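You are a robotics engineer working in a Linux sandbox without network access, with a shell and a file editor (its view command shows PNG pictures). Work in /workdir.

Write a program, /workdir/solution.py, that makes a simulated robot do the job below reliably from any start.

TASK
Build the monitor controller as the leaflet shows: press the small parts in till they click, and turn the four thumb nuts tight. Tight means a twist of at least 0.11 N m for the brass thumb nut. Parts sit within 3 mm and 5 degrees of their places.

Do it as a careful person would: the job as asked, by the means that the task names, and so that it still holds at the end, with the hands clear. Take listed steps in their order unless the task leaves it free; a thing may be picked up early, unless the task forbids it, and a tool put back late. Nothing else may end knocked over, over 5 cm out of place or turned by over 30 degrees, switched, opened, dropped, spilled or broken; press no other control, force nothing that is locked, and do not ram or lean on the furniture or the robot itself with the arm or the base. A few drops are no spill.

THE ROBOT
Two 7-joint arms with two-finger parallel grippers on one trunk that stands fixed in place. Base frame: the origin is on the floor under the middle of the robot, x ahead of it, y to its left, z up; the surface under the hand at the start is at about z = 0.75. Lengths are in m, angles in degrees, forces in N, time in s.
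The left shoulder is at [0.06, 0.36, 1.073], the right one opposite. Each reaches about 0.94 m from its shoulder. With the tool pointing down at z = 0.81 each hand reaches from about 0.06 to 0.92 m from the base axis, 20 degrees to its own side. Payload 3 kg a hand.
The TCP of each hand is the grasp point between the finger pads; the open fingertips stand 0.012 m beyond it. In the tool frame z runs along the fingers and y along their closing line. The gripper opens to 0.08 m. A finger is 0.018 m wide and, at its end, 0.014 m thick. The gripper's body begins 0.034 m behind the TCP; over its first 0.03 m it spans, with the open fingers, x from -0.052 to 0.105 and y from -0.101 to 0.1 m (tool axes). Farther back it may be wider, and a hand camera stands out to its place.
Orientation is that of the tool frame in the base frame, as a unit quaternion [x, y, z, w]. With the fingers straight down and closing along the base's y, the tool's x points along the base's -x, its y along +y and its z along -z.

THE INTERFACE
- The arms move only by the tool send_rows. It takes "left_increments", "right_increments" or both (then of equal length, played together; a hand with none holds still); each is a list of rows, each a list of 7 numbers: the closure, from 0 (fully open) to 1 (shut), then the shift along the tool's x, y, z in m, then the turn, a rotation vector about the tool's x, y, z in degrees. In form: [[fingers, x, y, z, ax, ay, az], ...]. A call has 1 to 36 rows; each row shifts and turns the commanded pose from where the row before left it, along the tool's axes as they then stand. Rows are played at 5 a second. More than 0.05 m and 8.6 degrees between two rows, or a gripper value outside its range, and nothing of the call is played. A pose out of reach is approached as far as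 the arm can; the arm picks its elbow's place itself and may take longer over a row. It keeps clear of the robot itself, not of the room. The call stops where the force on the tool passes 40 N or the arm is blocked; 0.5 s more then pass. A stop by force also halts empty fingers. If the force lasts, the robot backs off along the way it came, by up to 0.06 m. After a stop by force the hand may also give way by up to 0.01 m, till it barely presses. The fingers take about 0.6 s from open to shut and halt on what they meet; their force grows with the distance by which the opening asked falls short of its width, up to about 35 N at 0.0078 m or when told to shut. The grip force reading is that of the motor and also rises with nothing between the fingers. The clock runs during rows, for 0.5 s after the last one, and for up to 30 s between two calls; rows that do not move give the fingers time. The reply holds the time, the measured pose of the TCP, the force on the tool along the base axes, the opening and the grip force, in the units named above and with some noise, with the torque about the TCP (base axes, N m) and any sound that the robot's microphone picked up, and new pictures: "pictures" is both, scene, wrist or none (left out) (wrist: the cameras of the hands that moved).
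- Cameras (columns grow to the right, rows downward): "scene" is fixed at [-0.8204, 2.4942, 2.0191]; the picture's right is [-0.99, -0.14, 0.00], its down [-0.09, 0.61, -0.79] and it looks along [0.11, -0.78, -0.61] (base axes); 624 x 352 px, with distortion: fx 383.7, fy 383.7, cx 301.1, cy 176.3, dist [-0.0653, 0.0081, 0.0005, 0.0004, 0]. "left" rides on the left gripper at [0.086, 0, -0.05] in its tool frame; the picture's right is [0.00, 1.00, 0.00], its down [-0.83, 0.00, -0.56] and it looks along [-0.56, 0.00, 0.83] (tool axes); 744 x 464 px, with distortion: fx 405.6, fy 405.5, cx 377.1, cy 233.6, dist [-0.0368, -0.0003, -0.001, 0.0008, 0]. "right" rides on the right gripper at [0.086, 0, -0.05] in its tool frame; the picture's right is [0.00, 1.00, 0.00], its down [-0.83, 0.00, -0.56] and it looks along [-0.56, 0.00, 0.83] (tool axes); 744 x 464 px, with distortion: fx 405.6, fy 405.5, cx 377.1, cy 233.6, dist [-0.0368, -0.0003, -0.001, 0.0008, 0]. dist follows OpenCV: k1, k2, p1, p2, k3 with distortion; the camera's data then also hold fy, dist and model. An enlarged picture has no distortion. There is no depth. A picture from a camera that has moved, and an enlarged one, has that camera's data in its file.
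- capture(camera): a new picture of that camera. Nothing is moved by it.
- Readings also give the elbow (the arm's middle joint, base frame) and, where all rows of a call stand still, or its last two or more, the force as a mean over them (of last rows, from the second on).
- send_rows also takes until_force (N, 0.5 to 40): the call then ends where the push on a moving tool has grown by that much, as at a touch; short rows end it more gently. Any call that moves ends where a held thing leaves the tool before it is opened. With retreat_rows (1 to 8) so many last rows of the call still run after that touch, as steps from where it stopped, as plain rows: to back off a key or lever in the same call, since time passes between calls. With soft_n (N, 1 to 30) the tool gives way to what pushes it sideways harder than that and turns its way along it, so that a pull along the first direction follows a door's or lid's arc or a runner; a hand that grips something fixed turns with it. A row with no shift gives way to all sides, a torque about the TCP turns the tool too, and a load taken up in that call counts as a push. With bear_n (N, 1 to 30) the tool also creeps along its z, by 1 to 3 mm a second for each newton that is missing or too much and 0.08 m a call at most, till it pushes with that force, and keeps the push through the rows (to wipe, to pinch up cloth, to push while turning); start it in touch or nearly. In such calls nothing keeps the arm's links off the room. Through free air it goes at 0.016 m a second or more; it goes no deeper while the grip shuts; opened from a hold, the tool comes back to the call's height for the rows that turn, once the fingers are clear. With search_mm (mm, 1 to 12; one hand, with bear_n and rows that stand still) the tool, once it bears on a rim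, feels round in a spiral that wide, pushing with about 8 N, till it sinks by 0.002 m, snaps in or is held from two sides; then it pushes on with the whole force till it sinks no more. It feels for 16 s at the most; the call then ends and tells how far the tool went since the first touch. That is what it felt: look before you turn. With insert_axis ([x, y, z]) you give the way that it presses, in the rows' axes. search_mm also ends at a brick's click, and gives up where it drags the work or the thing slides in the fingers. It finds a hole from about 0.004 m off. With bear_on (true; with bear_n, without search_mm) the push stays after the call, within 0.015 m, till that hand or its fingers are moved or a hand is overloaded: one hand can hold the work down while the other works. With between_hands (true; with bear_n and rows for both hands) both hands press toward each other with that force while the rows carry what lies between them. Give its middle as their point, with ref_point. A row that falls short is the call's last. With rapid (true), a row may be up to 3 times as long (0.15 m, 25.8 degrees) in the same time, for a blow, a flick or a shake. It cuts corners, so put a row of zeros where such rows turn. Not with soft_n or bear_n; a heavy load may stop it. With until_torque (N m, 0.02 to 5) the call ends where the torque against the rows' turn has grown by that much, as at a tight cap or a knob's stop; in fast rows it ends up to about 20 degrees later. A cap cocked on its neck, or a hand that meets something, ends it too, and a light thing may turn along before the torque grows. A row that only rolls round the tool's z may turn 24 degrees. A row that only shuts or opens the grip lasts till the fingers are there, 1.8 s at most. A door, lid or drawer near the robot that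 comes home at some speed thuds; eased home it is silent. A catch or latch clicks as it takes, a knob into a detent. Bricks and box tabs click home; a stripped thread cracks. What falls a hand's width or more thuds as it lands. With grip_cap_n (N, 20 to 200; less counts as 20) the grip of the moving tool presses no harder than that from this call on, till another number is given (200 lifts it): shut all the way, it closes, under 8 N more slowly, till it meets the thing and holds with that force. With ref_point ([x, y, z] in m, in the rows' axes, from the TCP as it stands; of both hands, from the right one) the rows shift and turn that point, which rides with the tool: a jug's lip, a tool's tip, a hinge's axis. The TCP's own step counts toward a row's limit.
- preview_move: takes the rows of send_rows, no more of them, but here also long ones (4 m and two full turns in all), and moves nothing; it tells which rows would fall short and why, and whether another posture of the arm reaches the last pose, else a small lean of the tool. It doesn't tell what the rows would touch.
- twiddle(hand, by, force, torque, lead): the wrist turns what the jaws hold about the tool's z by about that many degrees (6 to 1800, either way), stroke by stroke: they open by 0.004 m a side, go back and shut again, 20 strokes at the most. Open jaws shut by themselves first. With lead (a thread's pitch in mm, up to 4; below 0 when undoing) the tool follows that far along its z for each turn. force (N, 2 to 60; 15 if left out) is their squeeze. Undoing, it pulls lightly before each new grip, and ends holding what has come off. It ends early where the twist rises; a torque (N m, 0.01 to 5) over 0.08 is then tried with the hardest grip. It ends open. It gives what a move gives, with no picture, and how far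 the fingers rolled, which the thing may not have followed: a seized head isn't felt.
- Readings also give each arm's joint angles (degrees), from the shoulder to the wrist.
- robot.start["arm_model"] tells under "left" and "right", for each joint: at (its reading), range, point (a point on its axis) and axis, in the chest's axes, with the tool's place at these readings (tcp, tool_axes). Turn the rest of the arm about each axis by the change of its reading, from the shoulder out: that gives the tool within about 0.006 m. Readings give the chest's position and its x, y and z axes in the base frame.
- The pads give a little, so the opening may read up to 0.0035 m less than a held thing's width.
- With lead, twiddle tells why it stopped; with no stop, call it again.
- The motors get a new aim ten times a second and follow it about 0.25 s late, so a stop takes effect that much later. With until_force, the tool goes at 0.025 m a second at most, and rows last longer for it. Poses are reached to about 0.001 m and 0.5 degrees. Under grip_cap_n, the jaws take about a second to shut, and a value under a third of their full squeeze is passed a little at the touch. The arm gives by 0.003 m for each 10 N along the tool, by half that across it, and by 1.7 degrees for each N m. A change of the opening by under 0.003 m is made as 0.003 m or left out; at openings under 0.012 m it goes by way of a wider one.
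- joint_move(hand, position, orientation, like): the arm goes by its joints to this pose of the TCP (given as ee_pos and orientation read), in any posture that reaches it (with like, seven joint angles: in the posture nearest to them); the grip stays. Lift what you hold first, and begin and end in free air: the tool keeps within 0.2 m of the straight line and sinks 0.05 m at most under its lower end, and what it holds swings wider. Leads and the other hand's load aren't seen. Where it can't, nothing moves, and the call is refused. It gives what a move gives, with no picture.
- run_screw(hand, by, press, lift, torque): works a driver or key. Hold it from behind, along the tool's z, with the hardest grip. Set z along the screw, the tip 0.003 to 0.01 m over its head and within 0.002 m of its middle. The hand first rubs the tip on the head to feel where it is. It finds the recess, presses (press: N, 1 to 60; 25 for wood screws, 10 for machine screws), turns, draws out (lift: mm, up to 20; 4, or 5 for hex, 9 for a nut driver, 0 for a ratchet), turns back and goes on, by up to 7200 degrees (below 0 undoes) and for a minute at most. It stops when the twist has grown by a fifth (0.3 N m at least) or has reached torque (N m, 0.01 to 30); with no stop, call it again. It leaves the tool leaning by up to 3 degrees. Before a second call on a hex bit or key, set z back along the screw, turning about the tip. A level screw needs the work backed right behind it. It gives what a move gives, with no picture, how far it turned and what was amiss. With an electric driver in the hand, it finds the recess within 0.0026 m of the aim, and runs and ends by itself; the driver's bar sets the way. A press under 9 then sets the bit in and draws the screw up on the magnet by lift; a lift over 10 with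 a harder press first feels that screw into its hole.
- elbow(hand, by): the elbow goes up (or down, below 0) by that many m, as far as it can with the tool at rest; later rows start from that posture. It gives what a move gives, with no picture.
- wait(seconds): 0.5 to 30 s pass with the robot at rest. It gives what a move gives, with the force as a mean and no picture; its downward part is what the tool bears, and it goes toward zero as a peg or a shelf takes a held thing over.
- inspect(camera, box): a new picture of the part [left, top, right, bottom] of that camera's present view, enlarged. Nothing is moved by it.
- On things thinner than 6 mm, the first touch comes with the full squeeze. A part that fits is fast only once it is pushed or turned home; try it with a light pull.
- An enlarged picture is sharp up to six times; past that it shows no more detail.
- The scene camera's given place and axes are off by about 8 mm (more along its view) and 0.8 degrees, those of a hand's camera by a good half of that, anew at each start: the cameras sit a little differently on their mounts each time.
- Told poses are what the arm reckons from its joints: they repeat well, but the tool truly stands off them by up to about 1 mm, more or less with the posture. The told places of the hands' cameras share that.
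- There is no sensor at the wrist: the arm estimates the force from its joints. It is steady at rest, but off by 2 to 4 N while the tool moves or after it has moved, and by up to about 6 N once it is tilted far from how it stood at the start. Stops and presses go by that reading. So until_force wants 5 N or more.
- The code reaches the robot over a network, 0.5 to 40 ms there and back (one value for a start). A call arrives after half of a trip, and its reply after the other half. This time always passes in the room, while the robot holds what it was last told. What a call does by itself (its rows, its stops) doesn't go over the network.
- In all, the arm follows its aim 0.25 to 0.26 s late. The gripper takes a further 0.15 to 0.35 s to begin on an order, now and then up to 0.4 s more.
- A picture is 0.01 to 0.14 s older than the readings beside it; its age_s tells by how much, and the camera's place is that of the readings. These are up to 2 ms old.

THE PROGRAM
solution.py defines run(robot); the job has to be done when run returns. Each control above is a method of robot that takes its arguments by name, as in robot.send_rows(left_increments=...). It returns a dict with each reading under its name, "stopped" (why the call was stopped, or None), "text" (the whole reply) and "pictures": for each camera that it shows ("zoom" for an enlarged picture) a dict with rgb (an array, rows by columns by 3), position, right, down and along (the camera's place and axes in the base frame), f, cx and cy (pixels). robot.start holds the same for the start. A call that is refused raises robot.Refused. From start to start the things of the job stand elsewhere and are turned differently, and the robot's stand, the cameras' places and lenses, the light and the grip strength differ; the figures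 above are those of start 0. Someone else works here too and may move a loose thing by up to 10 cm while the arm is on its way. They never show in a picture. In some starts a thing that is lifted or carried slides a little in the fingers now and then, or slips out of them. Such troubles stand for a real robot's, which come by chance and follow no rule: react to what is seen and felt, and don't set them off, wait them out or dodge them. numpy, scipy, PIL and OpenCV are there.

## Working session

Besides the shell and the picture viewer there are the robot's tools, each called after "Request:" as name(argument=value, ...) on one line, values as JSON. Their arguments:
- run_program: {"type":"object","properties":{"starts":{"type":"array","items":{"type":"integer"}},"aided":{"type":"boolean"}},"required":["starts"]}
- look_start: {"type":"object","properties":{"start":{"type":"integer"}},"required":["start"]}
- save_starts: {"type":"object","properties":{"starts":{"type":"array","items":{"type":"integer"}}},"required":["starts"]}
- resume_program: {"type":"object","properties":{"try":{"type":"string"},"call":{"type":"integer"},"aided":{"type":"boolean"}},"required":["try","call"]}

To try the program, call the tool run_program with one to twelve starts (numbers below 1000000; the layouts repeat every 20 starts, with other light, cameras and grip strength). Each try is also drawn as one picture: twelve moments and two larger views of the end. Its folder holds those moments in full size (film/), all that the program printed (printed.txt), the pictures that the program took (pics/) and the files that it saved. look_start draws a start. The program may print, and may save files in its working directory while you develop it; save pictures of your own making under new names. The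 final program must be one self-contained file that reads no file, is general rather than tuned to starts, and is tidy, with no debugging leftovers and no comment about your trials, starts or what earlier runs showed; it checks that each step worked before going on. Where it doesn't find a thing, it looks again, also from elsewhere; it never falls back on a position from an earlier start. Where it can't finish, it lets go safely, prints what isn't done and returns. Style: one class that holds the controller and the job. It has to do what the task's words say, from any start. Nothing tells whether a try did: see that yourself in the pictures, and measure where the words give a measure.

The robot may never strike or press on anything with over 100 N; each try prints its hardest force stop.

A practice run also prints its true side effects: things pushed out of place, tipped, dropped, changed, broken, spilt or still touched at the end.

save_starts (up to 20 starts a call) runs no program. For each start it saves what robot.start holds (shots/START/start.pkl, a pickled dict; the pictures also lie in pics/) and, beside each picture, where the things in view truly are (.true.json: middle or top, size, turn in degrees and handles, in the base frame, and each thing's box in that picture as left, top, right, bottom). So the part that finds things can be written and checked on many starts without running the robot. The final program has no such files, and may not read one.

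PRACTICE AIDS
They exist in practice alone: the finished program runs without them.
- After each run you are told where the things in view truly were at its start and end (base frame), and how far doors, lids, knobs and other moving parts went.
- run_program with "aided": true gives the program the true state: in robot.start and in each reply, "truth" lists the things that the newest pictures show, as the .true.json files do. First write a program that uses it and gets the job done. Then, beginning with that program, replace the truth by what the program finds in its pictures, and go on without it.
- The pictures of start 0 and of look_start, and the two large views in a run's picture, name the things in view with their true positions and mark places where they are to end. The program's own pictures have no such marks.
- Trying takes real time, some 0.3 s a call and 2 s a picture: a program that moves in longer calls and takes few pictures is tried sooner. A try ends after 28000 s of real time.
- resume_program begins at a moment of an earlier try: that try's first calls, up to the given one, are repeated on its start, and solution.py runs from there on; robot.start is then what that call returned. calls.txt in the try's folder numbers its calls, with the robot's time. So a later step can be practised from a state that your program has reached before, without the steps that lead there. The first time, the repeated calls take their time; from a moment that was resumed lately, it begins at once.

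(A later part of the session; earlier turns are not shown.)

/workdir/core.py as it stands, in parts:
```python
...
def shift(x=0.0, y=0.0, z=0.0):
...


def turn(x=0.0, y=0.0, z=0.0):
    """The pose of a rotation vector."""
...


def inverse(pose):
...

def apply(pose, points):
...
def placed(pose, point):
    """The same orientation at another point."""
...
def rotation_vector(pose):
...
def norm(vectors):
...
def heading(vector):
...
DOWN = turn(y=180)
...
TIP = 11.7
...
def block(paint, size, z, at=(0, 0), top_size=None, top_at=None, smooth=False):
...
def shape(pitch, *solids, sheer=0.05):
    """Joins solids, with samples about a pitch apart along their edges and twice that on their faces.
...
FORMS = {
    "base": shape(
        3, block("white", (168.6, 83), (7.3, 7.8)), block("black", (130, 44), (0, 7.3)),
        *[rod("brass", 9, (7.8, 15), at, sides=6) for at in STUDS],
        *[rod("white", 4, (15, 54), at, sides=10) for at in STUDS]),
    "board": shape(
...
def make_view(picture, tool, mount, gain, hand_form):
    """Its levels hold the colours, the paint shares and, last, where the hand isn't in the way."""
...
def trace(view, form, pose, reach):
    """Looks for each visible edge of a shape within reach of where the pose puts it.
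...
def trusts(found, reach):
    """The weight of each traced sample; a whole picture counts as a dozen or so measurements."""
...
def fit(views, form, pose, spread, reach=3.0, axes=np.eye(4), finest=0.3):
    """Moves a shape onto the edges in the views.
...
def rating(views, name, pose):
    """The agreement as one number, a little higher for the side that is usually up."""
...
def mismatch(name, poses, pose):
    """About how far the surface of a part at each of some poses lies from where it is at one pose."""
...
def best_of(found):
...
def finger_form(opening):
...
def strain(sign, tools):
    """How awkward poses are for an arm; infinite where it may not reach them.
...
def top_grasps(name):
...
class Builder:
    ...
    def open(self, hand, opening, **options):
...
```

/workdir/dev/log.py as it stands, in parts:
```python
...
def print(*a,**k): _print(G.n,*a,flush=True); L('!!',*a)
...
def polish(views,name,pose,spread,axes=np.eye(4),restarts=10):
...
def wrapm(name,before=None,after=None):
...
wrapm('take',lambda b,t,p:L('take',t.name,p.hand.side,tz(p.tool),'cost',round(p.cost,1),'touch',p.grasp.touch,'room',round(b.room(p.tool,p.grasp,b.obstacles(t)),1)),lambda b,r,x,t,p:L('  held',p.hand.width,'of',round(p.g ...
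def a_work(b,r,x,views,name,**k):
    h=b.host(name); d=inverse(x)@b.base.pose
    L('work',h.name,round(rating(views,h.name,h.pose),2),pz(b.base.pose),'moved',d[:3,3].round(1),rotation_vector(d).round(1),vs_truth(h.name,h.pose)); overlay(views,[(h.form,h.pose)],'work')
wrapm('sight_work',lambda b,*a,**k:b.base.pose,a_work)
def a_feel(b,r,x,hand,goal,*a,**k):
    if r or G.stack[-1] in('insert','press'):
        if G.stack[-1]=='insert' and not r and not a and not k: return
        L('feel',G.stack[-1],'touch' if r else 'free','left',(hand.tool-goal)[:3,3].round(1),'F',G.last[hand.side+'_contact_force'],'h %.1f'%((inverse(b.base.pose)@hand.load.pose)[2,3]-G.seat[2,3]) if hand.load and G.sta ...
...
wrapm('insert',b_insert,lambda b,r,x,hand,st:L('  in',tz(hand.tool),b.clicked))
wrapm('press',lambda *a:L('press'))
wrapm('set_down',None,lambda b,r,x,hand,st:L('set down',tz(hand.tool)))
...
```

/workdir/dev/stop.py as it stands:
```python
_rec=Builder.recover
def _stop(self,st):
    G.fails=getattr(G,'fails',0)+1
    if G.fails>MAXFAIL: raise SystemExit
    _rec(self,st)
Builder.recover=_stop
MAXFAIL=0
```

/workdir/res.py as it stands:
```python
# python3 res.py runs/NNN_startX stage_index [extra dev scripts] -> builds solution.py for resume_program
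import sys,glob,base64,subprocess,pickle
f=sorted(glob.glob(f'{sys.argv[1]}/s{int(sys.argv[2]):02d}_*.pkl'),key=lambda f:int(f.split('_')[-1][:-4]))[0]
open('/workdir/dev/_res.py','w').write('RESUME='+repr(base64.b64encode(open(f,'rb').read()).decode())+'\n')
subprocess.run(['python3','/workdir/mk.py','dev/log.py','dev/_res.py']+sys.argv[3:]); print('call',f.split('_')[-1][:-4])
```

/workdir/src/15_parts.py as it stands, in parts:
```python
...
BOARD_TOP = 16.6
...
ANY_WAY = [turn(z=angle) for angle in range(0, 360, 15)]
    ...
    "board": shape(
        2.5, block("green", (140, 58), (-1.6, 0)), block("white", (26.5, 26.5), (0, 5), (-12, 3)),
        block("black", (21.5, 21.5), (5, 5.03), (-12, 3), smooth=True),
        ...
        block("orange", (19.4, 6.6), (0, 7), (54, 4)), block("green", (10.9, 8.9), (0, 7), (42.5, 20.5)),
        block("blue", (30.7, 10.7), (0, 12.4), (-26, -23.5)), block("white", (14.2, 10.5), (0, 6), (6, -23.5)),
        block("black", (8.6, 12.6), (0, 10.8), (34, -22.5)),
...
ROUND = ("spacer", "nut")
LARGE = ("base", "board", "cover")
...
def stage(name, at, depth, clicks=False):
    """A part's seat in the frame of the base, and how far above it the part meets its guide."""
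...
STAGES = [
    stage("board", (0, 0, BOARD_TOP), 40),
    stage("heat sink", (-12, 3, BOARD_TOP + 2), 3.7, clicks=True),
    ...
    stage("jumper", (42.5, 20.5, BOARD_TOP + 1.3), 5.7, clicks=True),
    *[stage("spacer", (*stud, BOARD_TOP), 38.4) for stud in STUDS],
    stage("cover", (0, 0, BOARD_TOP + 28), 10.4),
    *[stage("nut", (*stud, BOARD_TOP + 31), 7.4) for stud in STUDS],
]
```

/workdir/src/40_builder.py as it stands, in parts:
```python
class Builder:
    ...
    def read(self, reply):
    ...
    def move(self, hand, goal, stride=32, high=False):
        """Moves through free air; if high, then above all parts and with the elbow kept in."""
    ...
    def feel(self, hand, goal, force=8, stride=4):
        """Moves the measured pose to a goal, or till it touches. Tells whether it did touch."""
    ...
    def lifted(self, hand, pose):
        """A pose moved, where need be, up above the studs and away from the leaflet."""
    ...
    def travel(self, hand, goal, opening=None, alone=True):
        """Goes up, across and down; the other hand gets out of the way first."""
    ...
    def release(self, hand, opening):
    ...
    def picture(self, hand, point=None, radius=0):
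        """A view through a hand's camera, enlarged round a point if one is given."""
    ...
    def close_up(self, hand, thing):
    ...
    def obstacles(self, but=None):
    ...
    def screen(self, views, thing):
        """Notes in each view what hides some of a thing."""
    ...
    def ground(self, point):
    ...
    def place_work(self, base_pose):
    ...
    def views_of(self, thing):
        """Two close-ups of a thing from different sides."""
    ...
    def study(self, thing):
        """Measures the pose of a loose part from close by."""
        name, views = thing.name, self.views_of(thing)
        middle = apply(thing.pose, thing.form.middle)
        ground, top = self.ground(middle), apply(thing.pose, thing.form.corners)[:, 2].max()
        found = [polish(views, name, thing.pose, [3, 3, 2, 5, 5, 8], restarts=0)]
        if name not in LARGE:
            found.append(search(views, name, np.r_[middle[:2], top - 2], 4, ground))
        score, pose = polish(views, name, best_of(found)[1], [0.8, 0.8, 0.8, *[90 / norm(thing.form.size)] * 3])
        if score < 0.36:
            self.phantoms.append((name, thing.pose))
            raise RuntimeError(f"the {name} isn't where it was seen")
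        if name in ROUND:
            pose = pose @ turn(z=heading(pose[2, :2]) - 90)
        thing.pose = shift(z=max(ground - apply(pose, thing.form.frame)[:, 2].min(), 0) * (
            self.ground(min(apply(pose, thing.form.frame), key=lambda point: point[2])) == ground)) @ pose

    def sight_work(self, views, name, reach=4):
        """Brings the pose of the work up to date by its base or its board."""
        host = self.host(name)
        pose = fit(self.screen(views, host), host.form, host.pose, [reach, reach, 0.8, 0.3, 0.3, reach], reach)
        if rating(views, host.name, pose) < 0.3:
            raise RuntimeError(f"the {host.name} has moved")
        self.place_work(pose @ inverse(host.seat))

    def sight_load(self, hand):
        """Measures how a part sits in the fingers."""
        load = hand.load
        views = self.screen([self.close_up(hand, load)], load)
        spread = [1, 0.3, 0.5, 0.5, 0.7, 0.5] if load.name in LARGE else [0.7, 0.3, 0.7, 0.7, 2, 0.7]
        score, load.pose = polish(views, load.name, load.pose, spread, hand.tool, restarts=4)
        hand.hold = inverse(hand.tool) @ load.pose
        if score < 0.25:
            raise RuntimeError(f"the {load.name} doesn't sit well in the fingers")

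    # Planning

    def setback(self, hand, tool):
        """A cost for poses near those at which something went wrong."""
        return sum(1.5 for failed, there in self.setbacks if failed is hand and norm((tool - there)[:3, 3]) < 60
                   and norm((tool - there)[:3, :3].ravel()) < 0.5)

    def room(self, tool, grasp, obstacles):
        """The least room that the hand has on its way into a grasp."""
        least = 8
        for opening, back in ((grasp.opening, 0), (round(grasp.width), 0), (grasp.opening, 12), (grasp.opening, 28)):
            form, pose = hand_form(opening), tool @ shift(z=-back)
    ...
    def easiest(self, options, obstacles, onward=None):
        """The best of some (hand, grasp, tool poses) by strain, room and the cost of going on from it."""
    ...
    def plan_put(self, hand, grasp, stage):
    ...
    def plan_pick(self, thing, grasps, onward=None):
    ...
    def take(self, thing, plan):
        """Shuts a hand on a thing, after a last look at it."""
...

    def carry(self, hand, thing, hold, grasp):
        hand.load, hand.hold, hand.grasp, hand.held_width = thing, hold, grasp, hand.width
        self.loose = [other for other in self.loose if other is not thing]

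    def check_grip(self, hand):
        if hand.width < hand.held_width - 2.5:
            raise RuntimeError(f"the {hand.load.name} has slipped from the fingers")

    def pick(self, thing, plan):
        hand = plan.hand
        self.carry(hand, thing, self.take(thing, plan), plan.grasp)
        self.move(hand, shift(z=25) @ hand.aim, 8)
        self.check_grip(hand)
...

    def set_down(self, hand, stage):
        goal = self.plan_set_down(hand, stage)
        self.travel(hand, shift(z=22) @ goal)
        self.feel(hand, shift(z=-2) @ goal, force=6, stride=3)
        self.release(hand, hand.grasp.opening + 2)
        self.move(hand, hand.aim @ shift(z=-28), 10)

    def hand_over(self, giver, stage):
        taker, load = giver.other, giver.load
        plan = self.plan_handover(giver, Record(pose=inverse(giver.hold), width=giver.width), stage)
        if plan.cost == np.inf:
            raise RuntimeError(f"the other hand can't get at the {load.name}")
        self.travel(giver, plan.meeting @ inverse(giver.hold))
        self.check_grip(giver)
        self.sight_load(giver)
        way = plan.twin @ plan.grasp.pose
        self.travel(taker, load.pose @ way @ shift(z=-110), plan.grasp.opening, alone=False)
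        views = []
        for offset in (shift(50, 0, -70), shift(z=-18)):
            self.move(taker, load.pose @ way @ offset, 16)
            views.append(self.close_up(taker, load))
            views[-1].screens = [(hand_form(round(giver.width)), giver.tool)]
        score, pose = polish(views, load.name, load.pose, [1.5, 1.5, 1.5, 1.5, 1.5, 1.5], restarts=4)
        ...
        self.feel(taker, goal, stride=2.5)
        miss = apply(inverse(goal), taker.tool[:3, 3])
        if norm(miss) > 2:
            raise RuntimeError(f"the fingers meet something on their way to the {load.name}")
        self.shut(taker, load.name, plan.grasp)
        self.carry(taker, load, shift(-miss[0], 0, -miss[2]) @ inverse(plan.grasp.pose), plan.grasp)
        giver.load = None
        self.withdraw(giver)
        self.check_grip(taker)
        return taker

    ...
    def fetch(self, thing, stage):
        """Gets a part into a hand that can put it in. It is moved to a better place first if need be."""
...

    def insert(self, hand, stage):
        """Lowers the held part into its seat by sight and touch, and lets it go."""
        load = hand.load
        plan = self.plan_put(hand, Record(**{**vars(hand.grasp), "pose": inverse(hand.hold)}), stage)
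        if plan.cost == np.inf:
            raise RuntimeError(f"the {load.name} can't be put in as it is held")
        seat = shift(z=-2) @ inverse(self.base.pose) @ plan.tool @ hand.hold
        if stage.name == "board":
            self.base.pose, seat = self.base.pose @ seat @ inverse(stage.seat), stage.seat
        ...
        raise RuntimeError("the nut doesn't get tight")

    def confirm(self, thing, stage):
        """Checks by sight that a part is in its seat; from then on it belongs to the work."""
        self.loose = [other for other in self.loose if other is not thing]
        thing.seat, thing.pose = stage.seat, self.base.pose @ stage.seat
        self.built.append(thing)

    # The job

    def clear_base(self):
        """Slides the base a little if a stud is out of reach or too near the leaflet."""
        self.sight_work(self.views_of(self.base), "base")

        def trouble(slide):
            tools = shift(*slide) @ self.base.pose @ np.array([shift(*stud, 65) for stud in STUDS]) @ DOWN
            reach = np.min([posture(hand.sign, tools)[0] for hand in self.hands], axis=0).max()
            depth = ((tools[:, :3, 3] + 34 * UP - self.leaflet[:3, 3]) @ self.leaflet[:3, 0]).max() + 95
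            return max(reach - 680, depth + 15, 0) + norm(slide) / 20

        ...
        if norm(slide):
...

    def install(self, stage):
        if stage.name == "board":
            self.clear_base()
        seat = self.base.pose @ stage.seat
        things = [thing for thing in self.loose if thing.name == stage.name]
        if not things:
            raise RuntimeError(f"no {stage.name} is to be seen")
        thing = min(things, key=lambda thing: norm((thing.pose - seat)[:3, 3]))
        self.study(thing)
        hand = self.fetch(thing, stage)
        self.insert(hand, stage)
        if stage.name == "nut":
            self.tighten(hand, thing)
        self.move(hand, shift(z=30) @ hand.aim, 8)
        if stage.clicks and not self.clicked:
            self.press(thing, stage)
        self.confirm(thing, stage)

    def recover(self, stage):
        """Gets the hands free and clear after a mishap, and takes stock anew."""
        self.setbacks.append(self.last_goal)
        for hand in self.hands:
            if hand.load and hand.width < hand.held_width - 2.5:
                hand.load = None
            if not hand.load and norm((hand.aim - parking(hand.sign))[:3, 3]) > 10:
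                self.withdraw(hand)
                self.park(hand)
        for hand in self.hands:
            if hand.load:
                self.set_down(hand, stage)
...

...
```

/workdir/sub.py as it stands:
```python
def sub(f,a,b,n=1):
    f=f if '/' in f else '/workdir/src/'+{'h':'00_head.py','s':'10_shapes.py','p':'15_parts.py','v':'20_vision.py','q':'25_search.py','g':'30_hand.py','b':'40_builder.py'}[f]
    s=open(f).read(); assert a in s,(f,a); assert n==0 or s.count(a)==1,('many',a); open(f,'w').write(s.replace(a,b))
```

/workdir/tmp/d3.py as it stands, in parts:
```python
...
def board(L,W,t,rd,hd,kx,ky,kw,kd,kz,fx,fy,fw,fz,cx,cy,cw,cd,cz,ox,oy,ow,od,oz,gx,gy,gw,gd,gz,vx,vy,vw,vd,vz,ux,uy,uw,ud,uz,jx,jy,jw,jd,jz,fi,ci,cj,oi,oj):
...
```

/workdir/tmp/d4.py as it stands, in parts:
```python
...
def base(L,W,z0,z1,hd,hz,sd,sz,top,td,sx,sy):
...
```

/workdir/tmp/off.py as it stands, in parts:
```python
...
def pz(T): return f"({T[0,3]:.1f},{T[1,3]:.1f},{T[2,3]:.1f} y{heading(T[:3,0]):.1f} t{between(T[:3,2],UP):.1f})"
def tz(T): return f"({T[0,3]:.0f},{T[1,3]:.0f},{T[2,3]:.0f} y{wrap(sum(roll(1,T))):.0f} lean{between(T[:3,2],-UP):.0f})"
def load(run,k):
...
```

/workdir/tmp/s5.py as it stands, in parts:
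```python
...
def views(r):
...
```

```bash
cd /workdir/tmp && cat > d.py <<'EOF'
from off import *
D=pickle.load(open('../runs/033_start7/views.pkl','rb'))
F=FORMS['board']; sink=(FORMS['heat sink'],D['board']@shift(-12,3,2))
for side in ('left','right'):
    V=[]
    for s,pic,tool,mount,gain in D['views']:
        if s!=side: continue
        v=make_view(pic,tool,mount,gain,finger_form(80)); v.screens=[sink]; V.append(v); M=mount
        Q=D['board']
        for _ in range(3): Q=fit([v],F,Q,[4,4,4,2,2,4],2)
        print(side,tz(tool),pz(Q),'range err',round((Q[:3,3]-D['board'][:3,3])@v.eye[:3,2],2),round(norm(Q[:3,3]-v.eye[:3,3])),round(rating([v],'board',Q),2))
    # bundle: mount + board + scale
    P=D['board']; m=M.copy(); sc=np.zeros(2)
    for reach in (2,1.5,1,1,.7,.7,.5,.5,.5,.5,.5):
        A=np.eye(14)*1e-4; b=np.zeros(14)
        for v in V:
            v.eye=v.tool@m; f=trace(v,F,P,reach)
            pts,ac=apply(inverse(v.tool),f[:,:3]),f[:,3:6]@v.tool[:3,:3]
            loc=apply(inverse(P),f[:,:3]); la=f[:,3:6]@P[:3,:3]
            J=np.c_[-ac,-np.cross(pts-m[:3,3],ac),f[:,3:6],np.cross(f[:,:3]-P[:3,3],f[:,3:6]),la[:,:2]*loc[:,:2]]
            W=J.T*trusts(f,reach); A+=W@J; b+=W@f[:,6]
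        A[2,2]+=1/.7**2
        st=np.linalg.solve(A,b); sc=st[12:]
        m=placed(turn(*np.degrees(st[3:6]))@m,m[:3,3]+st[:3]); P=placed(turn(*np.degrees(st[9:12]))@P,P[:3,3]+st[6:9])
    print(' mount',M[:3,3],'->',m[:3,3],rotation_vector(m@inverse(M)),'board',pz(P),'scale%',sc*100,'sd',np.sqrt(np.diag(np.linalg.inv(A)))[:9])
EOF
python3 d.py
```

```text
left (600,-13,845 y-90 lean0) (600.0,-0.8,773.0 y-89.7 t0.2) range err 0.34 139 0.75
left (600,-32,909 y-90 lean0) (600.0,-0.7,773.0 y-89.6 t0.1) range err 0.32 190 0.77
left (613,0,844 y0 lean0) (600.7,-0.0,773.1 y-89.6 t0.3) range err 0.64 138 0.61
left (632,-0,902 y0 lean12) (600.6,-0.2,773.2 y-89.7 t0.0) range err 0.31 197 0.59
left (582,-4,858 y-170 lean0) (599.8,-0.5,773.0 y-89.8 t0.2) range err 0.01 149 0.67
 mount [ 86.77  -1.06 -46.48] -> [ 86.45  -0.38 -45.85] [0.06 0.13 0.43] board (600.1,-0.3,773.1 y-90.1 t0.1) scale% [-0.28 -0.25] sd [1.12 1.09 0.66 0.   0.   0.01 0.11 0.13 0.88]
right (614,-0,844 y-0 lean0) (601.0,-1.3,772.6 y-89.7 t0.1) range err 1.17 148 0.62
right (632,-1,902 y0 lean12) (600.3,-1.6,773.2 y-89.6 t0.2) range err 0.15 206 0.57
right (600,13,844 y90 lean0) (600.3,-0.3,772.6 y-89.6 t0.4) range err 0.54 148 0.64
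right (600,33,909 y90 lean0) (600.1,-0.3,772.2 y-89.6 t0.2) range err 0.8 200 0.76
right (582,2,859 y170 lean0) (599.8,-0.6,772.8 y-89.6 t0.6) range err 0.17 158 0.66
 mount [ 88.71   3.69 -55.29] -> [ 89.01   2.12 -56.14] [-0.09 -0.01 -1.2 ] board (600.2,-0.9,774.2 y-88.5 t0.3) scale% [-0.26 -0.12] sd [1.3  1.05 0.66 0.   0.01 0.01 0.11 0.14 0.99]
```

```bash
cd /workdir && python3 - <<'EOF'
from sub import sub
s=open('src/40_builder.py').read()
def repl(start,end,new):
    global s
    a=s.index(start); b=s.index(end,a); s=s[:a]+new+s[b:]
repl('        if name in ROUND:\n            pose = pose @ turn(z=heading','    # Planning','''        if name in ROUND:
            pose = pose @ turn(z=heading(pose[2, :2]) - 90)
        lowest = min(apply(pose, thing.form.frame), key=lambda point: point[2])
        afloat = lowest[2] - ground
        thing.pose = shift(z=-afloat) @ pose if afloat < 1.8 and self.ground(lowest) == ground else pose

    def sight_work(self, views, name, reach=4, rise=0.05):
        """Brings the pose of the work up to date by its base or its board."""
        host = self.host(name)
        spread = [reach, reach, rise, rise / 2, rise / 2, reach]
        score, pose = polish(self.screen(views, host), host.name, host.pose, spread, restarts=0)
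        if score < 0.45:
            score, pose = polish(views, host.name, host.pose, np.multiply(spread, [3, 3, 1, 1, 1, 2]))
        if score < 0.3:
            raise RuntimeError(f"the {host.name} has moved")
        self.place_work(pose @ inverse(host.seat))

    def sight_load(self, hand, sink=0.5):
        """Measures how a part sits in the fingers, where it may have sunk by so much. Gives the view."""
        load = hand.load
        if hand.width < hand.held_width - 2.5:
            raise RuntimeError(f"the {load.name} has slipped from the fingers")
        views = self.screen([self.close_up(hand, load)], load)
        spread = [1, 0.3, sink, 0.5, 0.7, 0.5] if load.name in LARGE else [0.7, 0.3, sink, 0.7, 2, 0.7]
        score, pose = polish(views, load.name, load.pose, spread, hand.tool, restarts=4)
        if score < max(0.35, hand.fit - 0.1):
            wider = polish(views, load.name, load.pose, [3, 0.5, 3, 1, 8, 1], hand.tool, restarts=24)
            score, pose = best_of([(score, pose), (wider[0] - 0.03, wider[1])])
        load.pose, hand.hold, hand.fit = pose, inverse(hand.tool) @ pose, score
        if score < 0.25:
            raise RuntimeError(f"the {load.name} doesn't sit well in the fingers")
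        return views[0]

''')
repl('    def carry(self','    def set_down(self','''    def carry(self, hand, thing, hold, grasp):
        hand.load, hand.hold, hand.grasp, hand.held_width, hand.fit = thing, hold, grasp, hand.width, 0
        self.loose = [other for other in self.loose if other is not thing]

    def pick(self, thing, plan):
        hand = plan.hand
        self.carry(hand, thing, self.take(thing, plan), plan.grasp)
        self.move(hand, shift(z=25) @ hand.aim, 8)
        self.sight_load(hand)
        return hand

''')
s=s.replace("        self.check_grip(giver)\n","").replace("        self.check_grip(taker)\n","")
repl('    def insert(self','    # The job','''    def height(self, thing, stage):
        """How far a part is above its seat."""
        return (apply(inverse(self.base.pose) @ thing.pose, thing.form.middle) - apply(stage.seat, thing.form.middle))[2]

    def insert(self, hand, stage):
        """Lowers the held part into its seat by sight and touch, and lets it go.

        Where the way in is short, the part first touches the rim beside it: that gives the depth that a picture lacks.
        """
        load, host = hand.load, "board" if stage.clicks else "base"
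        plan = self.plan_put(hand, Record(**{**vars(hand.grasp), "pose": inverse(hand.hold)}), stage)
        if plan.cost == np.inf:
            raise RuntimeError(f"the {load.name} can't be put in as it is held")
        seat = shift(z=-2) @ inverse(self.base.pose) @ plan.tool @ hand.hold
        if stage.name == "board":
            self.base.pose, seat = self.base.pose @ seat @ inverse(stage.seat), stage.seat

        def above(height, x=0, y=0):
            return self.base.pose @ shift(z=height) @ seat @ inverse(hand.hold) @ shift(x, y)

        sides = [self.lifted(hand, above(stage.depth + 35, 0, y)) for y in (-65, 65)]
        self.travel(hand, min(sides, key=lambda pose: strain(hand.sign, pose)))
        self.sight_load(hand)
        views = [self.picture(hand)]
        self.sight_work(views, host)
        self.travel(hand, above(stage.depth + 10))
        self.sight_work([*views, self.sight_load(hand), self.picture(hand)], host, reach=1)
        self.clicked, margin = False, 2.5
        for x, y in [(0, 2.2)] * (stage.depth < 8) + TRIES:
            self.feel(hand, above(stage.depth + 3, x, y))
            self.feel(hand, above(-2, x, y), force=7, stride=2.5)
            sunk = stage.depth - self.height(load, stage)
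            if sunk > margin and stage.name != "nut" and not self.clicked and (stage.clicks or stage.depth - sunk > 2):
                self.feel(hand, above(-12, x, y), force=16, stride=2)
            if self.clicked or stage.depth - self.height(load, stage) > max(margin, 1):
                return self.release(hand, hand.grasp.opening)
            if sunk < 0.3 or margin > 1:
                hand.hold, margin = inverse(hand.tool) @ shift(z=sunk) @ load.pose, 0.6 if stage.depth < 8 else 2.4
            self.move(hand, shift(z=7) @ hand.aim, 4)
            self.sight_work([self.sight_load(hand, sink=0.05), *[self.picture(hand)] * (host == "base")], host, reach=1)
        raise RuntimeError(f"the {load.name} doesn't go in")

    def press(self, thing, stage):
        """Presses a part home with shut fingertips, till it clicks."""
        tips = Record(width=0, opening=0, cost=0)
        top = self.base.pose @ stage.seat @ shift(z=2 * thing.form.middle[2] + 1.5 + TIP)
        plan = self.easiest([(hand, tips, top @ np.array(ANY_WAY[::6]) @ DOWN) for hand in self.hands],
                            self.obstacles(thing))
        if plan.cost == np.inf:
            raise RuntimeError(f"no hand can press the {thing.name}")
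        hand = plan.hand
        self.travel(hand, plan.tool @ shift(z=-14), opening=0.1)
        for force, stride in ((30, 2), (37, 1.2)):
            if not self.clicked:
                self.feel(hand, plan.tool @ shift(z=22), force, stride)
                self.move(hand, plan.tool @ shift(z=-14), 8)
        return hand

    def tighten(self, hand, nut, stage):
        """Runs a nut down its stud till the twist is well over what is asked for.

        The hand drifts as it twiddles and takes the work along, so it returns to its place between the turns.
        """
        start, height = hand.aim, self.height(nut, stage)
        for turns in range(2, 20, 2):
            reply = self.read(self.robot.twiddle(hand=hand.side, by=720, force=15, torque=TWIST, lead=PITCH))
            hand.aim, hand.closure = hand.tool, 1 - hand.width / 80
            if "twist" in str(reply["stopped"]):
                self.place_work(shift(*(hand.tool - start)[:2, 3]) @ self.base.pose)
                return
            self.move(hand, shift(z=-min(turns * PITCH, height)) @ start, 3)
        raise RuntimeError("the nut doesn't get tight")

    def confirm(self, hand, thing, stage):
        """Checks that a part has clicked or is seen in its seat; from then on it belongs to the work."""
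        if not (stage.clicks and self.clicked):
            self.travel(hand, self.lifted(hand, hand.aim), opening=50)
            self.sight_work([self.picture(hand)], "board" if stage.clicks else "base")
            thing.pose = self.base.pose @ stage.seat
            views = self.screen([self.close_up(hand, thing)], thing)
            score, pose = polish(views, thing.name, thing.pose, [0.3, 0.3, 3, 1, 1, 1], restarts=6)
            if score < 0.3 or mismatch(thing.name, pose[None], thing.pose) > (0.6 if stage.clicks else 2):
                raise RuntimeError(f"the {thing.name} isn't home")
        self.loose = [other for other in self.loose if other is not thing]
        thing.seat, thing.pose = stage.seat, self.base.pose @ stage.seat
        self.built.append(thing)

''')
repl('    def install(self','    def recover(self','''    def install(self, stage):
        """Brings a part into its seat, unless it is there already, and makes it fast."""
        if stage.name == "board":
            self.clear_base()
        seat = self.base.pose @ stage.seat
        things = [thing for thing in self.loose if thing.name == stage.name]
        if not things:
            raise RuntimeError(f"no {stage.name} is to be seen")
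        thing = min(things, key=lambda thing: norm((thing.pose - seat)[:3, 3]))
        hand = self.study(thing)
        height, self.clicked = self.height(thing, stage), False
        if (height > (stage.depth - 0.6 if stage.depth < 8 else 2)
                or mismatch(thing.name, thing.pose[None], shift(z=height) @ seat) > 2.5):
            hand = self.fetch(thing, stage)
            self.insert(hand, stage)
        elif stage.name == "nut":
            plan = self.plan_pick(thing, top_grasps("nut"))
            if plan.cost == np.inf:
                raise RuntimeError("no hand can turn the nut")
            self.take(thing, plan)
            hand = plan.hand
        if stage.name == "nut":
            self.tighten(hand, thing, stage)
        self.move(hand, shift(z=30) @ hand.aim, 8)
        if stage.clicks and not self.clicked:
            hand = self.press(thing, stage)
        self.confirm(hand, thing, stage)

''')
s=s.replace('''        """Measures the pose of a loose part from close by."""''','''        """Measures the pose of a loose part from close by. Tells which hand looked."""''')
s=s.replace('''        thing.pose = shift(z=-afloat) @ pose if afloat < 1.8 and self.ground(lowest) == ground else pose
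''','''        thing.pose = shift(z=-afloat) @ pose if afloat < 1.8 and self.ground(lowest) == ground else pose
        return self.last_goal[0]
''')
s=s.replace('self.sight_work(self.views_of(self.base), "base")','self.sight_work(self.views_of(self.base), "base", rise=0.5)')
open('src/40_builder.py','w').write(s)
sub('p','''stage("board", (0, 0, BOARD_TOP), 40),''','''stage("board", (0, 0, BOARD_TOP), 39),''')
sub('p','38.4) for','37.4) for'); sub('p','BOARD_TOP + 28), 10.4','BOARD_TOP + 28), 9.4'); sub('p','BOARD_TOP + 31), 7.4','BOARD_TOP + 31), 6.4')
sub('p','block("green", (140, 58), (-1.6, 0))','block("green", (139.7, 57.7), (-1.6, 0))')
sub('p','''        block("blue", (30.7, 10.7)''','''        *[block("dark", size, (7, 7.03), at) for size, at in (
            ((11.4, 2.8), (-46, 4)), ((16.5, 2.7), (20, 3)), ((14.8, 1.8), (54, 4)), ((7, 5), (42.5, 20.5)))],
        block("blue", (30.7, 10.7)''')
s=open('src/15_parts.py').read().rstrip('\n')+'''
TRIES = [(0, 0), (0, 0), (0.8, 0), (-0.8, 0), (0, 0.7), (0, -0.7), (1.6, 0), (-1.6, 0)]
PITCH = 0.7
TWIST = 0.16


'''
open('src/15_parts.py','w').write(s)
s=open('dev/log.py').read()
a=s.index('def a_work('); b=s.index('def a_feel(')
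s=s[:a]+"wrapm('sight_work')\n"+s[b:]
s=s.replace("wrapm('press',","wrapm('tighten')\nwrapm('press',")
open('dev/log.py','w').write(s)
EOF
grep -n "check_grip" src/*.py; python3 res.py runs/028_start7 3 dev/stop.py
```

```text
call 95
```

Request:
resume_program(try="runs/028_start7", call=95, aided=true)

```text
start 7: the program ran to its end; ended at 422 s after 197 calls; force stops 0; side effects: ct fuse is still touched; picture: runs/034_start7/film.png
truly, at the start (base frame, m): steel controller base middle [0.599, -0.001, 0.784], turned -90.0 degrees; green controller board middle [0.481, 0.002, 0.764], turned -115.0 degrees; white spacer middle [0.619, 0.417, 0.764], turned -129.0 degrees; white spacer middle [0.566, 0.426, 0.764], turned -112.0 degrees; white spacer middle [0.746, 0.258, 0.771], turned 70.0 degrees; white spacer middle [0.658, 0.138, 0.771], turned 43.0 degrees; clear cover middle [0.616, 0.26, 0.767], turned -90.0 degrees; black heat sink middle [0.486, 0.115, 0.766], turned 43.0 degrees; blue audio module middle [0.626, -0.124, 0.76], turned 161.0 degrees; orange fuse middle [0.731, 0.041, 0.76], turned 43.0 degrees; brass thumb nut middle [0.755, -0.154, 0.763], turned 131.0 degrees; brass thumb nut middle [0.535, -0.199, 0.763], turned 12.0 degrees; brass thumb nut middle [0.643, -0.195, 0.763], turned -15.0 degrees; brass thumb nut middle [0.69, -0.266, 0.763], turned -117.0 degrees; blue kit board middle [0.598, 0.045, 0.758], turned -90.0 degrees
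truly, at the end (base frame, m): steel controller base middle [0.599, -0.001, 0.784], turned -90.0 degrees; green controller board middle [0.599, -0.001, 0.783], turned -90.0 degrees; white spacer middle [0.619, 0.417, 0.764], turned -129.0 degrees; white spacer middle [0.566, 0.426, 0.764], turned -112.0 degrees; white spacer middle [0.746, 0.258, 0.771], turned 70.0 degrees; white spacer middle [0.658, 0.138, 0.771], turned 43.0 degrees; clear cover middle [0.616, 0.26, 0.767], turned -90.0 degrees; black heat sink middle [0.602, 0.011, 0.787], turned 90.0 degrees; blue audio module middle [0.602, -0.021, 0.791], turned 90.0 degrees; orange fuse middle [0.603, -0.055, 0.795], turned 90.0 degrees; blue kit board middle [0.598, 0.045, 0.758], turned -90.0 degrees; leaflet middle [0.89, 0.04, 0.883], turned -90.0 degrees
292 Trouble with the fuse: the board has moved
 292 END built 4 of 15 sim 422.2 real 395
```

```bash
cd /workdir && grep -v 'take\|study\|held\|elbow' runs/034_start7/log.txt | cut -c1-190; ls runs/034_start7/*.jpg | tail -8
```

```text
  95 ===== blue module 3 sim 0 real 1
 111 sight_load blue module 0.66 (622.3,-135.8,784.0 y-18.7 t89.6) moved [0.1, -0.0, 0.2] [-0.0, 0.4, 0.0] truth[0.3, 0.6, 0.7] y161.0 t90
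 115 sight_load blue module 0.63 (499.0,0.3,886.9 y-0.4 t52.6) moved [-0.1, 0.0, 0.0] [-0.0, 0.1, 0.0] truth[-1.0, 0.3, -0.6] y179.0 t53
 121 hand_over blue module 0.51 (497.9,0.3,886.7 y-0.8 t52.5) moved [-0.9, 0.5, -0.3] [0.4, 0.2, -0.4] truth[0.1, -0.7, -0.4] y179.0 t53
 127 insert left width 4.9
 132 sight_load blue module 0.45 (537.3,-20.8,830.8 y-89.6 t0.7) moved [-0.3, -0.2, -0.2] [0.3, -0.0, -0.0] truth[-0.2, -0.2, -0.6] y90.0 t1
 133 sight_work board 0.62 (600.1,-0.6,773.1 y-89.7 t0.1) moved [0.4, -0.2, 0.0] [-0.0, -0.0, -0.2] truth[-0.1, 0.6, 0.5] y-90.0 t0
 137 sight_load blue module 0.42 (603.3,-21.3,790.5 y-89.7 t0.2) moved [-0.1, 0.0, -0.1] [0.2, -0.3, 0.1] truth[-0.1, -0.8, -1.3] y90.0 t1
 138 sight_work board 0.64 (600.4,-0.6,773.1 y-89.7 t0.1) moved [0.3, -0.1, 0.0] [-0.0, -0.0, -0.1] truth[-0.4, 0.7, 0.5] y-90.0 t0
 140 feel insert touch left [0.6, -0.1, 9.2] F [-1.9, 1.2, 0.9] h 7.3
 142 sight_load blue module 0.34 (605.8,-22.3,786.6 y-89.5 t0.5) moved [-1.8, -0.1, -0.1] [-0.6, -0.2, -0.3] truth[0.5, 1.3, 0.6] y90.0 t1
 142 sight_load blue module 0.4 (605.8,-21.1,787.5 y-89.9 t0.6) moved [-0.7, -0.0, -1.0] [0.1, 0.7, 0.2] truth[0.5, 0.2, -0.3] y90.0 t1
 143 sight_work board 0.68 (600.5,-0.6,773.1 y-89.9 t0.1) moved [0.1, 0.0, 0.0] [-0.0, -0.0, -0.2] truth[-0.5, 0.6, 0.5] y-90.0 t0
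 145 feel insert touch left [-0.3, -0.1, 7.2] F [-1.0, 0.7, 1.1] h 5.2
 147 sight_load blue module 0.38 (603.4,-20.8,787.1 y-90.4 t0.3) moved [0.0, -0.0, -0.0] [0.1, 0.0, 0.0] truth[-0.1, -0.3, 0.1] y90.0 t1
 148 sight_work board 0.63 (600.5,-0.8,773.2 y-90.0 t0.1) moved [-0.0, -0.2, 0.0] [-0.0, -0.0, -0.0] truth[-0.5, 0.8, 0.4] y-90.0 t0
 150 feel insert touch left [0.3, -0.2, 7.3] F [-1.4, 0.1, 1.7] h 5.3
 152 sight_load blue module 0.4 (603.2,-20.9,786.4 y-90.0 t0.6) moved [0.0, -0.0, -0.0] [-0.0, 0.1, 0.1] truth[-0.1, -0.1, -0.2] y90.0 t0
 153 sight_work board 0.67 (600.3,-1.0,773.2 y-90.0 t0.1) moved [-0.2, -0.1, 0.0] [-0.0, -0.0, -0.1] truth[-0.3, -0.0, 0.4] y-90.0 t0
 155 feel insert touch left [-0.1, -0.3, 7.0] F [-1.4, 1.1, 2.7] h 5.0
 156 heard snap
 156 feel insert touch left [0.3, -0.4, 12.3] F [-2.1, 0.6, 1.6] h 0.3
 157   in (603,-18,802 y-90 lean1) True
 158 ===== red module 4 sim 234.4 real 131
 178 sight_load red module 0.69 (504.7,-262.0,784.6 y154.4 t89.8) moved [0.0, -0.1, -0.1] [0.0, -0.7, -0.1] truth[-0.0, 0.8, 0.1] y-26.0 t90
 185 set down (497,-5,797 y90 lean0)
 205 sight_load red module 0.72 (497.7,10.9,784.5 y180.0 t89.7) moved [-0.1, 0.1, -0.1] [-0.0, 0.2, 0.0] truth[0.3, 0.9, 0.2] y0.0 t90
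 208 sight_load red module 0.57 (498.9,0.2,887.4 y179.8 t51.9) moved [0.0, 0.0, -0.0] [-0.0, 0.0, 0.0] truth[-0.8, 0.2, -0.2] y0.0 t52
 208 sight_load red module 0.57 (498.9,0.4,887.4 y179.8 t52.0) moved [0.2, 0.0, -0.1] [0.0, 0.1, 0.0] truth[-0.8, 0.0, -0.2] y0.0 t52
 214 hand_over red module 0.54 (498.3,0.8,888.0 y-180.0 t52.2) moved [-0.4, 0.8, 0.8] [0.5, -0.8, -0.1] truth[-0.1, -0.3, -1.8] y0.0 t52
 220 insert right width 4.9
 225 sight_load red module 0.5 (540.4,43.8,832.6 y-90.2 t0.6) moved [-0.4, 0.1, -0.2] [-0.2, 0.4, 0.0] truth[-0.2, 1.1, 0.6] y90.0 t1
 226 sight_work board 0.6 (599.8,-0.2,773.2 y-89.6 t0.1) moved [-0.5, 0.8, -0.0] [-0.0, 0.0, 0.4] truth[0.2, 0.2, 0.4] y-90.0 t0
 230 sight_load red module 0.47 (603.3,45.2,790.6 y-89.3 t0.3) moved [-0.0, 0.1, 0.0] [-0.0, 0.1, -0.0] truth[-0.1, 0.8, 0.6] y91.0 t0
 231 sight_work board 0.51 (600.3,-1.0,773.1 y-89.6 t0.1) moved [0.5, -0.8, -0.0] [-0.0, 0.0, -0.0] truth[-0.3, 1.0, 0.5] y-90.0 t0
 233 feel insert touch left [-0.1, 0.9, 8.1] F [-1.4, -0.9, 0.6] h 6.1
 235 sight_load red module 0.47 (601.7,46.0,787.1 y-89.8 t0.7) moved [-0.3, -0.0, -0.0] [0.0, 1.0, -0.1] truth[-0.4, 0.9, 1.1] y90.0 t1
 236 sight_work board 0.51 (600.3,-1.0,773.1 y-89.7 t0.1) moved [0.1, 0.0, -0.0] [-0.0, 0.0, -0.0] truth[-0.3, 1.0, 0.5] y-90.0 t0
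 238 feel insert touch left [0.0, -0.1, 5.5] F [0.3, -1.4, 1.5] h 3.5
 239 heard snap
 239 feel insert touch left [0.7, 0.5, 11.3] F [-1.3, -0.6, 0.8] h -0.7
 240   in (604,43,801 y90 lean2) True
 241 ===== fuse 5 sim 354.2 real 293
 261 sight_load fuse 0.64 (723.7,47.9,783.8 y-136.8 t88.1) moved [-0.3, 0.0, -0.3] [-0.1, -0.6, 0.1] truth[-0.1, -0.1, -0.1] y43.0 t87
 265 sight_load fuse 0.54 (498.4,0.0,887.3 y-179.9 t52.8) moved [-0.1, -0.0, -0.1] [-0.0, 0.7, 0.0] truth[-0.7, -0.3, 0.1] y1.0 t52
 270 hand_over fuse 0.55 (498.4,0.5,887.4 y-179.0 t52.8) moved [0.3, 0.1, 0.3] [0.3, -0.5, 0.8] truth[-0.8, 0.2, -0.0] y1.0 t52
 276 insert right width 4.9
 282 sight_load fuse 0.53 (540.8,-56.6,831.9 y90.6 t0.1) moved [0.2, -0.0, 0.0] [0.2, -0.1, -0.1] truth[0.2, 0.6, 0.7] y91.0 t2
 283 sight_work board 0.59 (599.8,-1.8,773.1 y-89.8 t0.1) moved [-0.5, -0.8, -0.0] [-0.0, 0.0, -0.2] truth[0.2, 0.8, 0.5] y-90.0 t0
 286 sight_load fuse 0.54 (603.8,-56.3,789.8 y90.6 t0.8) moved [0.2, 0.1, 0.1] [0.2, 0.9, -0.0] truth[0.2, 1.2, 0.9] y90.0 t2
 287 sight_work board 0.56 (599.9,-1.6,773.1 y-89.7 t0.1) moved [0.1, 0.1, -0.0] [0.0, 0.0, 0.1] truth[0.0, 0.7, 0.5] y-90.0 t0
 289 feel insert touch left [0.4, -0.3, 7.0] F [-1.3, -1.0, 0.6] h 5.0
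 291 sight_load fuse 0.51 (602.5,-56.5,786.7 y89.9 t1.8) moved [0.9, 0.0, 0.0] [-0.0, -1.6, 0.0] truth[0.5, 1.8, -1.1] y90.0 t2
 292 sight_work board 0.22 (599.9,-2.0,773.1 y-89.9 t0.1) moved [-0.0, -0.3, -0.0] [0.0, 0.0, -0.2] truth[-0.9, 1.0, 4.5] y-90.0 t3
 292 sight_work board 0.24 (597.9,-2.3,773.2 y-86.6 t0.1) moved [-2.0, -0.6, 0.0] [0.0, -0.0, 3.1] truth[1.1, 1.3, 4.4] y-90.0 t3
 292 !! Trouble with the fuse: the board has moved
 292 END built 4 of 15 sim 422.2 real 395
runs/034_start7/o0265_sight_load_fuse.jpg
runs/034_start7/o0270_hand_over_fuse.jpg
runs/034_start7/o0282_sight_load_fuse.jpg
runs/034_start7/o0283_sight_work_board.jpg
runs/034_start7/o0286_sight_load_fuse.jpg
runs/034_start7/o0287_sight_work_board.jpg
runs/034_start7/o0291_sight_load_fuse.jpg
runs/034_start7/o0292_sight_work_board.jpg
```

```bash
cd /workdir && python3 - <<'EOF'
import cv2,numpy as np
fs=['o0137_sight_load_bluemodule','o0230_sight_load_redmodule','o0286_sight_load_fuse','o0121_hand_over_bluemodule']
ims=[cv2.imread(f'runs/034_start7/{f}.jpg') for f in fs]
row=np.hstack([cv2.resize(im[60:400,220:520],None,fx=1.65,fy=1.65,interpolation=cv2.INTER_CUBIC) for im in ims[:3]])
cv2.imwrite('tmp/v.png',np.vstack([row,ims[3][:,:row.shape[1]]]))
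EOF
```

```text
(no output)
```

View /workdir/tmp/v.png

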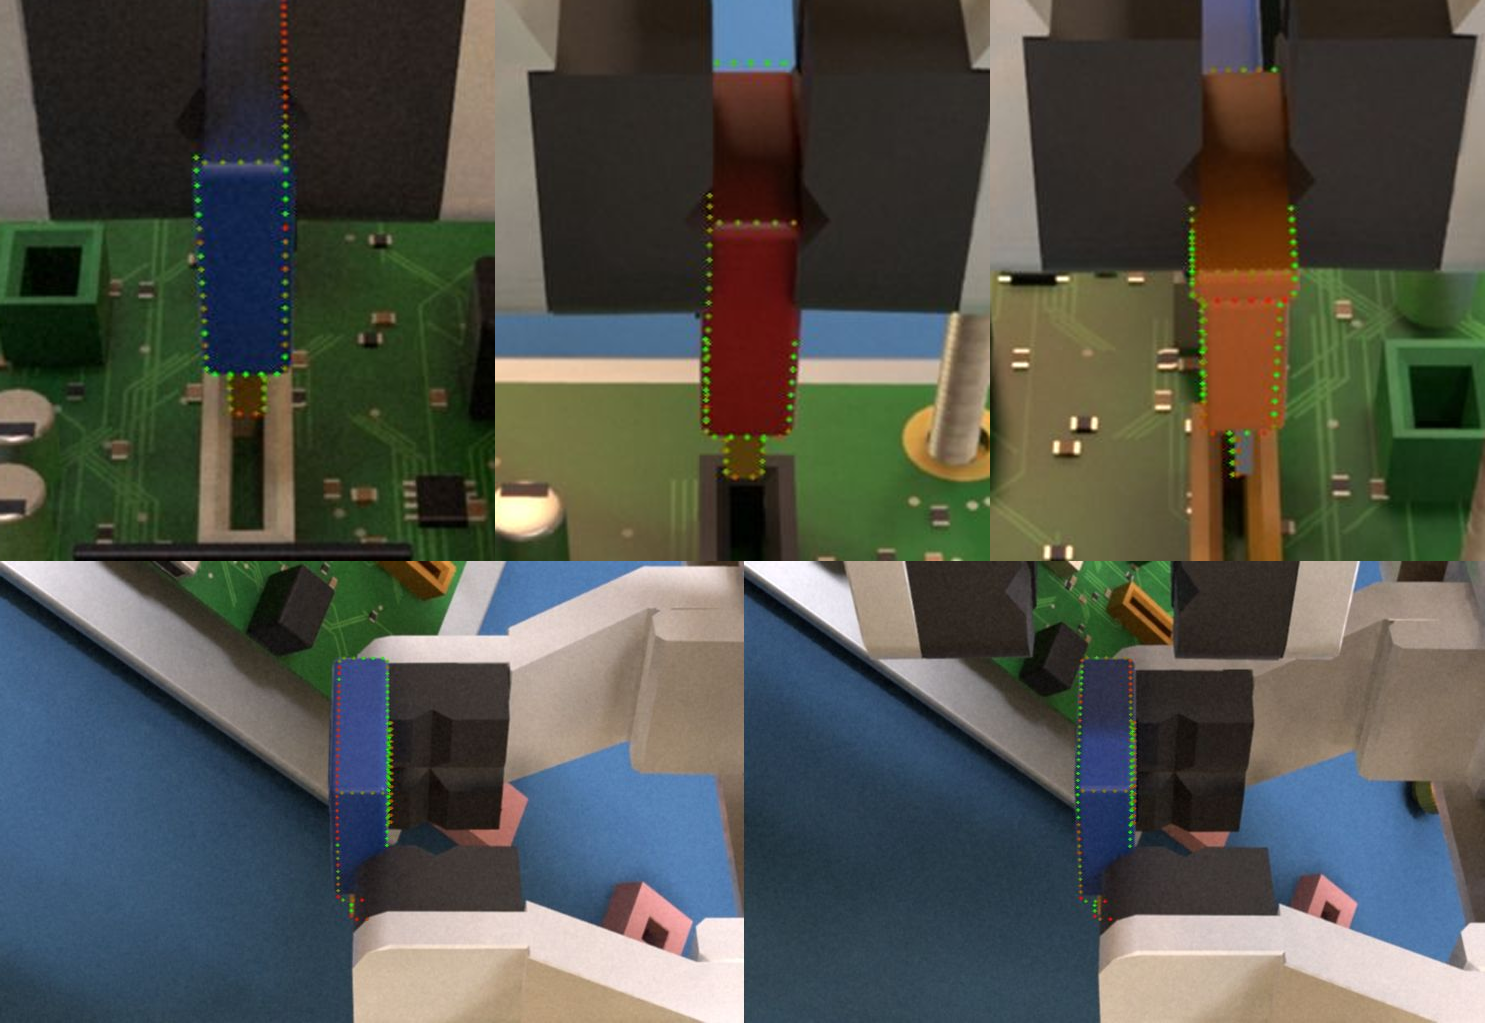

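```bash
cd /workdir && ls runs/034_start7/pics | tr '\n' ' ' | cut -c1-900; python3 - <<'EOF'
import json,glob
seen=set()
for f in glob.glob('/workdir/shots/*/pics/*.true.json'):
    d=json.load(open(f)); 
    for t in (d if isinstance(d,list) else d.get('things',[])):
        if t['name'] not in seen: seen.add(t['name']); print(t['name'],t.get('size'))
EOF
```

```text
123_zoom.json 123_zoom.png 126_zoom.json 126_zoom.png 130_zoom.json 130_zoom.png 136_zoom.json 136_zoom.png 141_zoom.json 141_zoom.png 145_zoom.json 145_zoom.png 147_zoom.json 147_zoom.png 160_zoom.json 160_zoom.png 161_zoom.json 161_zoom.png 165_zoom.json 165_zoom.png 166_zoom.json 166_zoom.png 170_zoom.json 170_zoom.png 171_zoom.json 171_zoom.png 176_zoom.json 176_zoom.png 177_zoom.json 177_zoom.png 181_zoom.json 181_zoom.png 182_zoom.json 182_zoom.png 197_zoom.json 197_zoom.png 199_zoom.json 199_zoom.png 205_zoom.json 205_zoom.png 210_zoom.json 210_zoom.png 223_zoom.json 223_zoom.png 226_zoom.json 226_zoom.png 234_zoom.json 234_zoom.png 240_zoom.json 240_zoom.png 243_zoom.json 243_zoom.png 247_zoom.json 247_zoom.png 249_zoom.json 249_zoom.png 261_zoom.json 261_zoom.png 262_zoom.json 262_zoom.png 267_zoom.json 267_zoom.png 268_zoom.json 268_zoom.png 272_zoom.json 272_zoom.png 273_zoom.
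steel controller base [0.17, 0.084, 0.055]
green controller board [0.14, 0.058, 0.014]
white spacer [0.012, 0.012, 0.028]
clear cover [0.146, 0.058, 0.003]
red firmware module [0.016, 0.006, 0.022]
blue audio module [0.021, 0.006, 0.022]
orange fuse [0.02, 0.006, 0.019]
yellow voltage jumper [0.011, 0.008, 0.022]
brass thumb nut [0.018, 0.018, 0.012]
blue kit board [0.64, 0.32, 0.016]
yellow cloth None
leaflet [0.42, 0.193, 0.265]
black heat sink [0.022, 0.022, 0.017]
```

```bash
cd /workdir && ls runs/034_start7/pics | grep png | tr '\n' ' ' | cut -c700-1400; python3 - <<'EOF'
import cv2,numpy as np,json,glob
fs=sorted(glob.glob('runs/034_start7/pics/*.png'))
print(len(fs))
ims=[]
for n in ('165','267'):
    im=cv2.imread(f'runs/034_start7/pics/{n}_zoom.png'); j=json.load(open(f'runs/034_start7/pics/{n}_zoom.json')); print(n,im.shape,j.get('f'))
    ims.append(cv2.rotate(im,cv2.ROTATE_180))
for f in fs[-3:-2]+fs[-10:-9]: ims.append(cv2.rotate(cv2.imread(f),cv2.ROTATE_180)); print(f,json.load(open(f[:-3]+'json')).get('f'))
cv2.imwrite('tmp/v.png',np.hstack([cv2.resize((255*(im[60:400,300:440]/255.)**.6).astype(np.uint8),None,fx=2.8,fy=2.8,interpolation=cv2.INTER_CUBIC) for im in ims]))
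EOF
```

```text
47
165 (462, 744, 3) 895.8
267 (462, 744, 3) 1034.6
runs/034_start7/pics/327_zoom.png 383.0
runs/034_start7/pics/300_zoom.png 946.8
```

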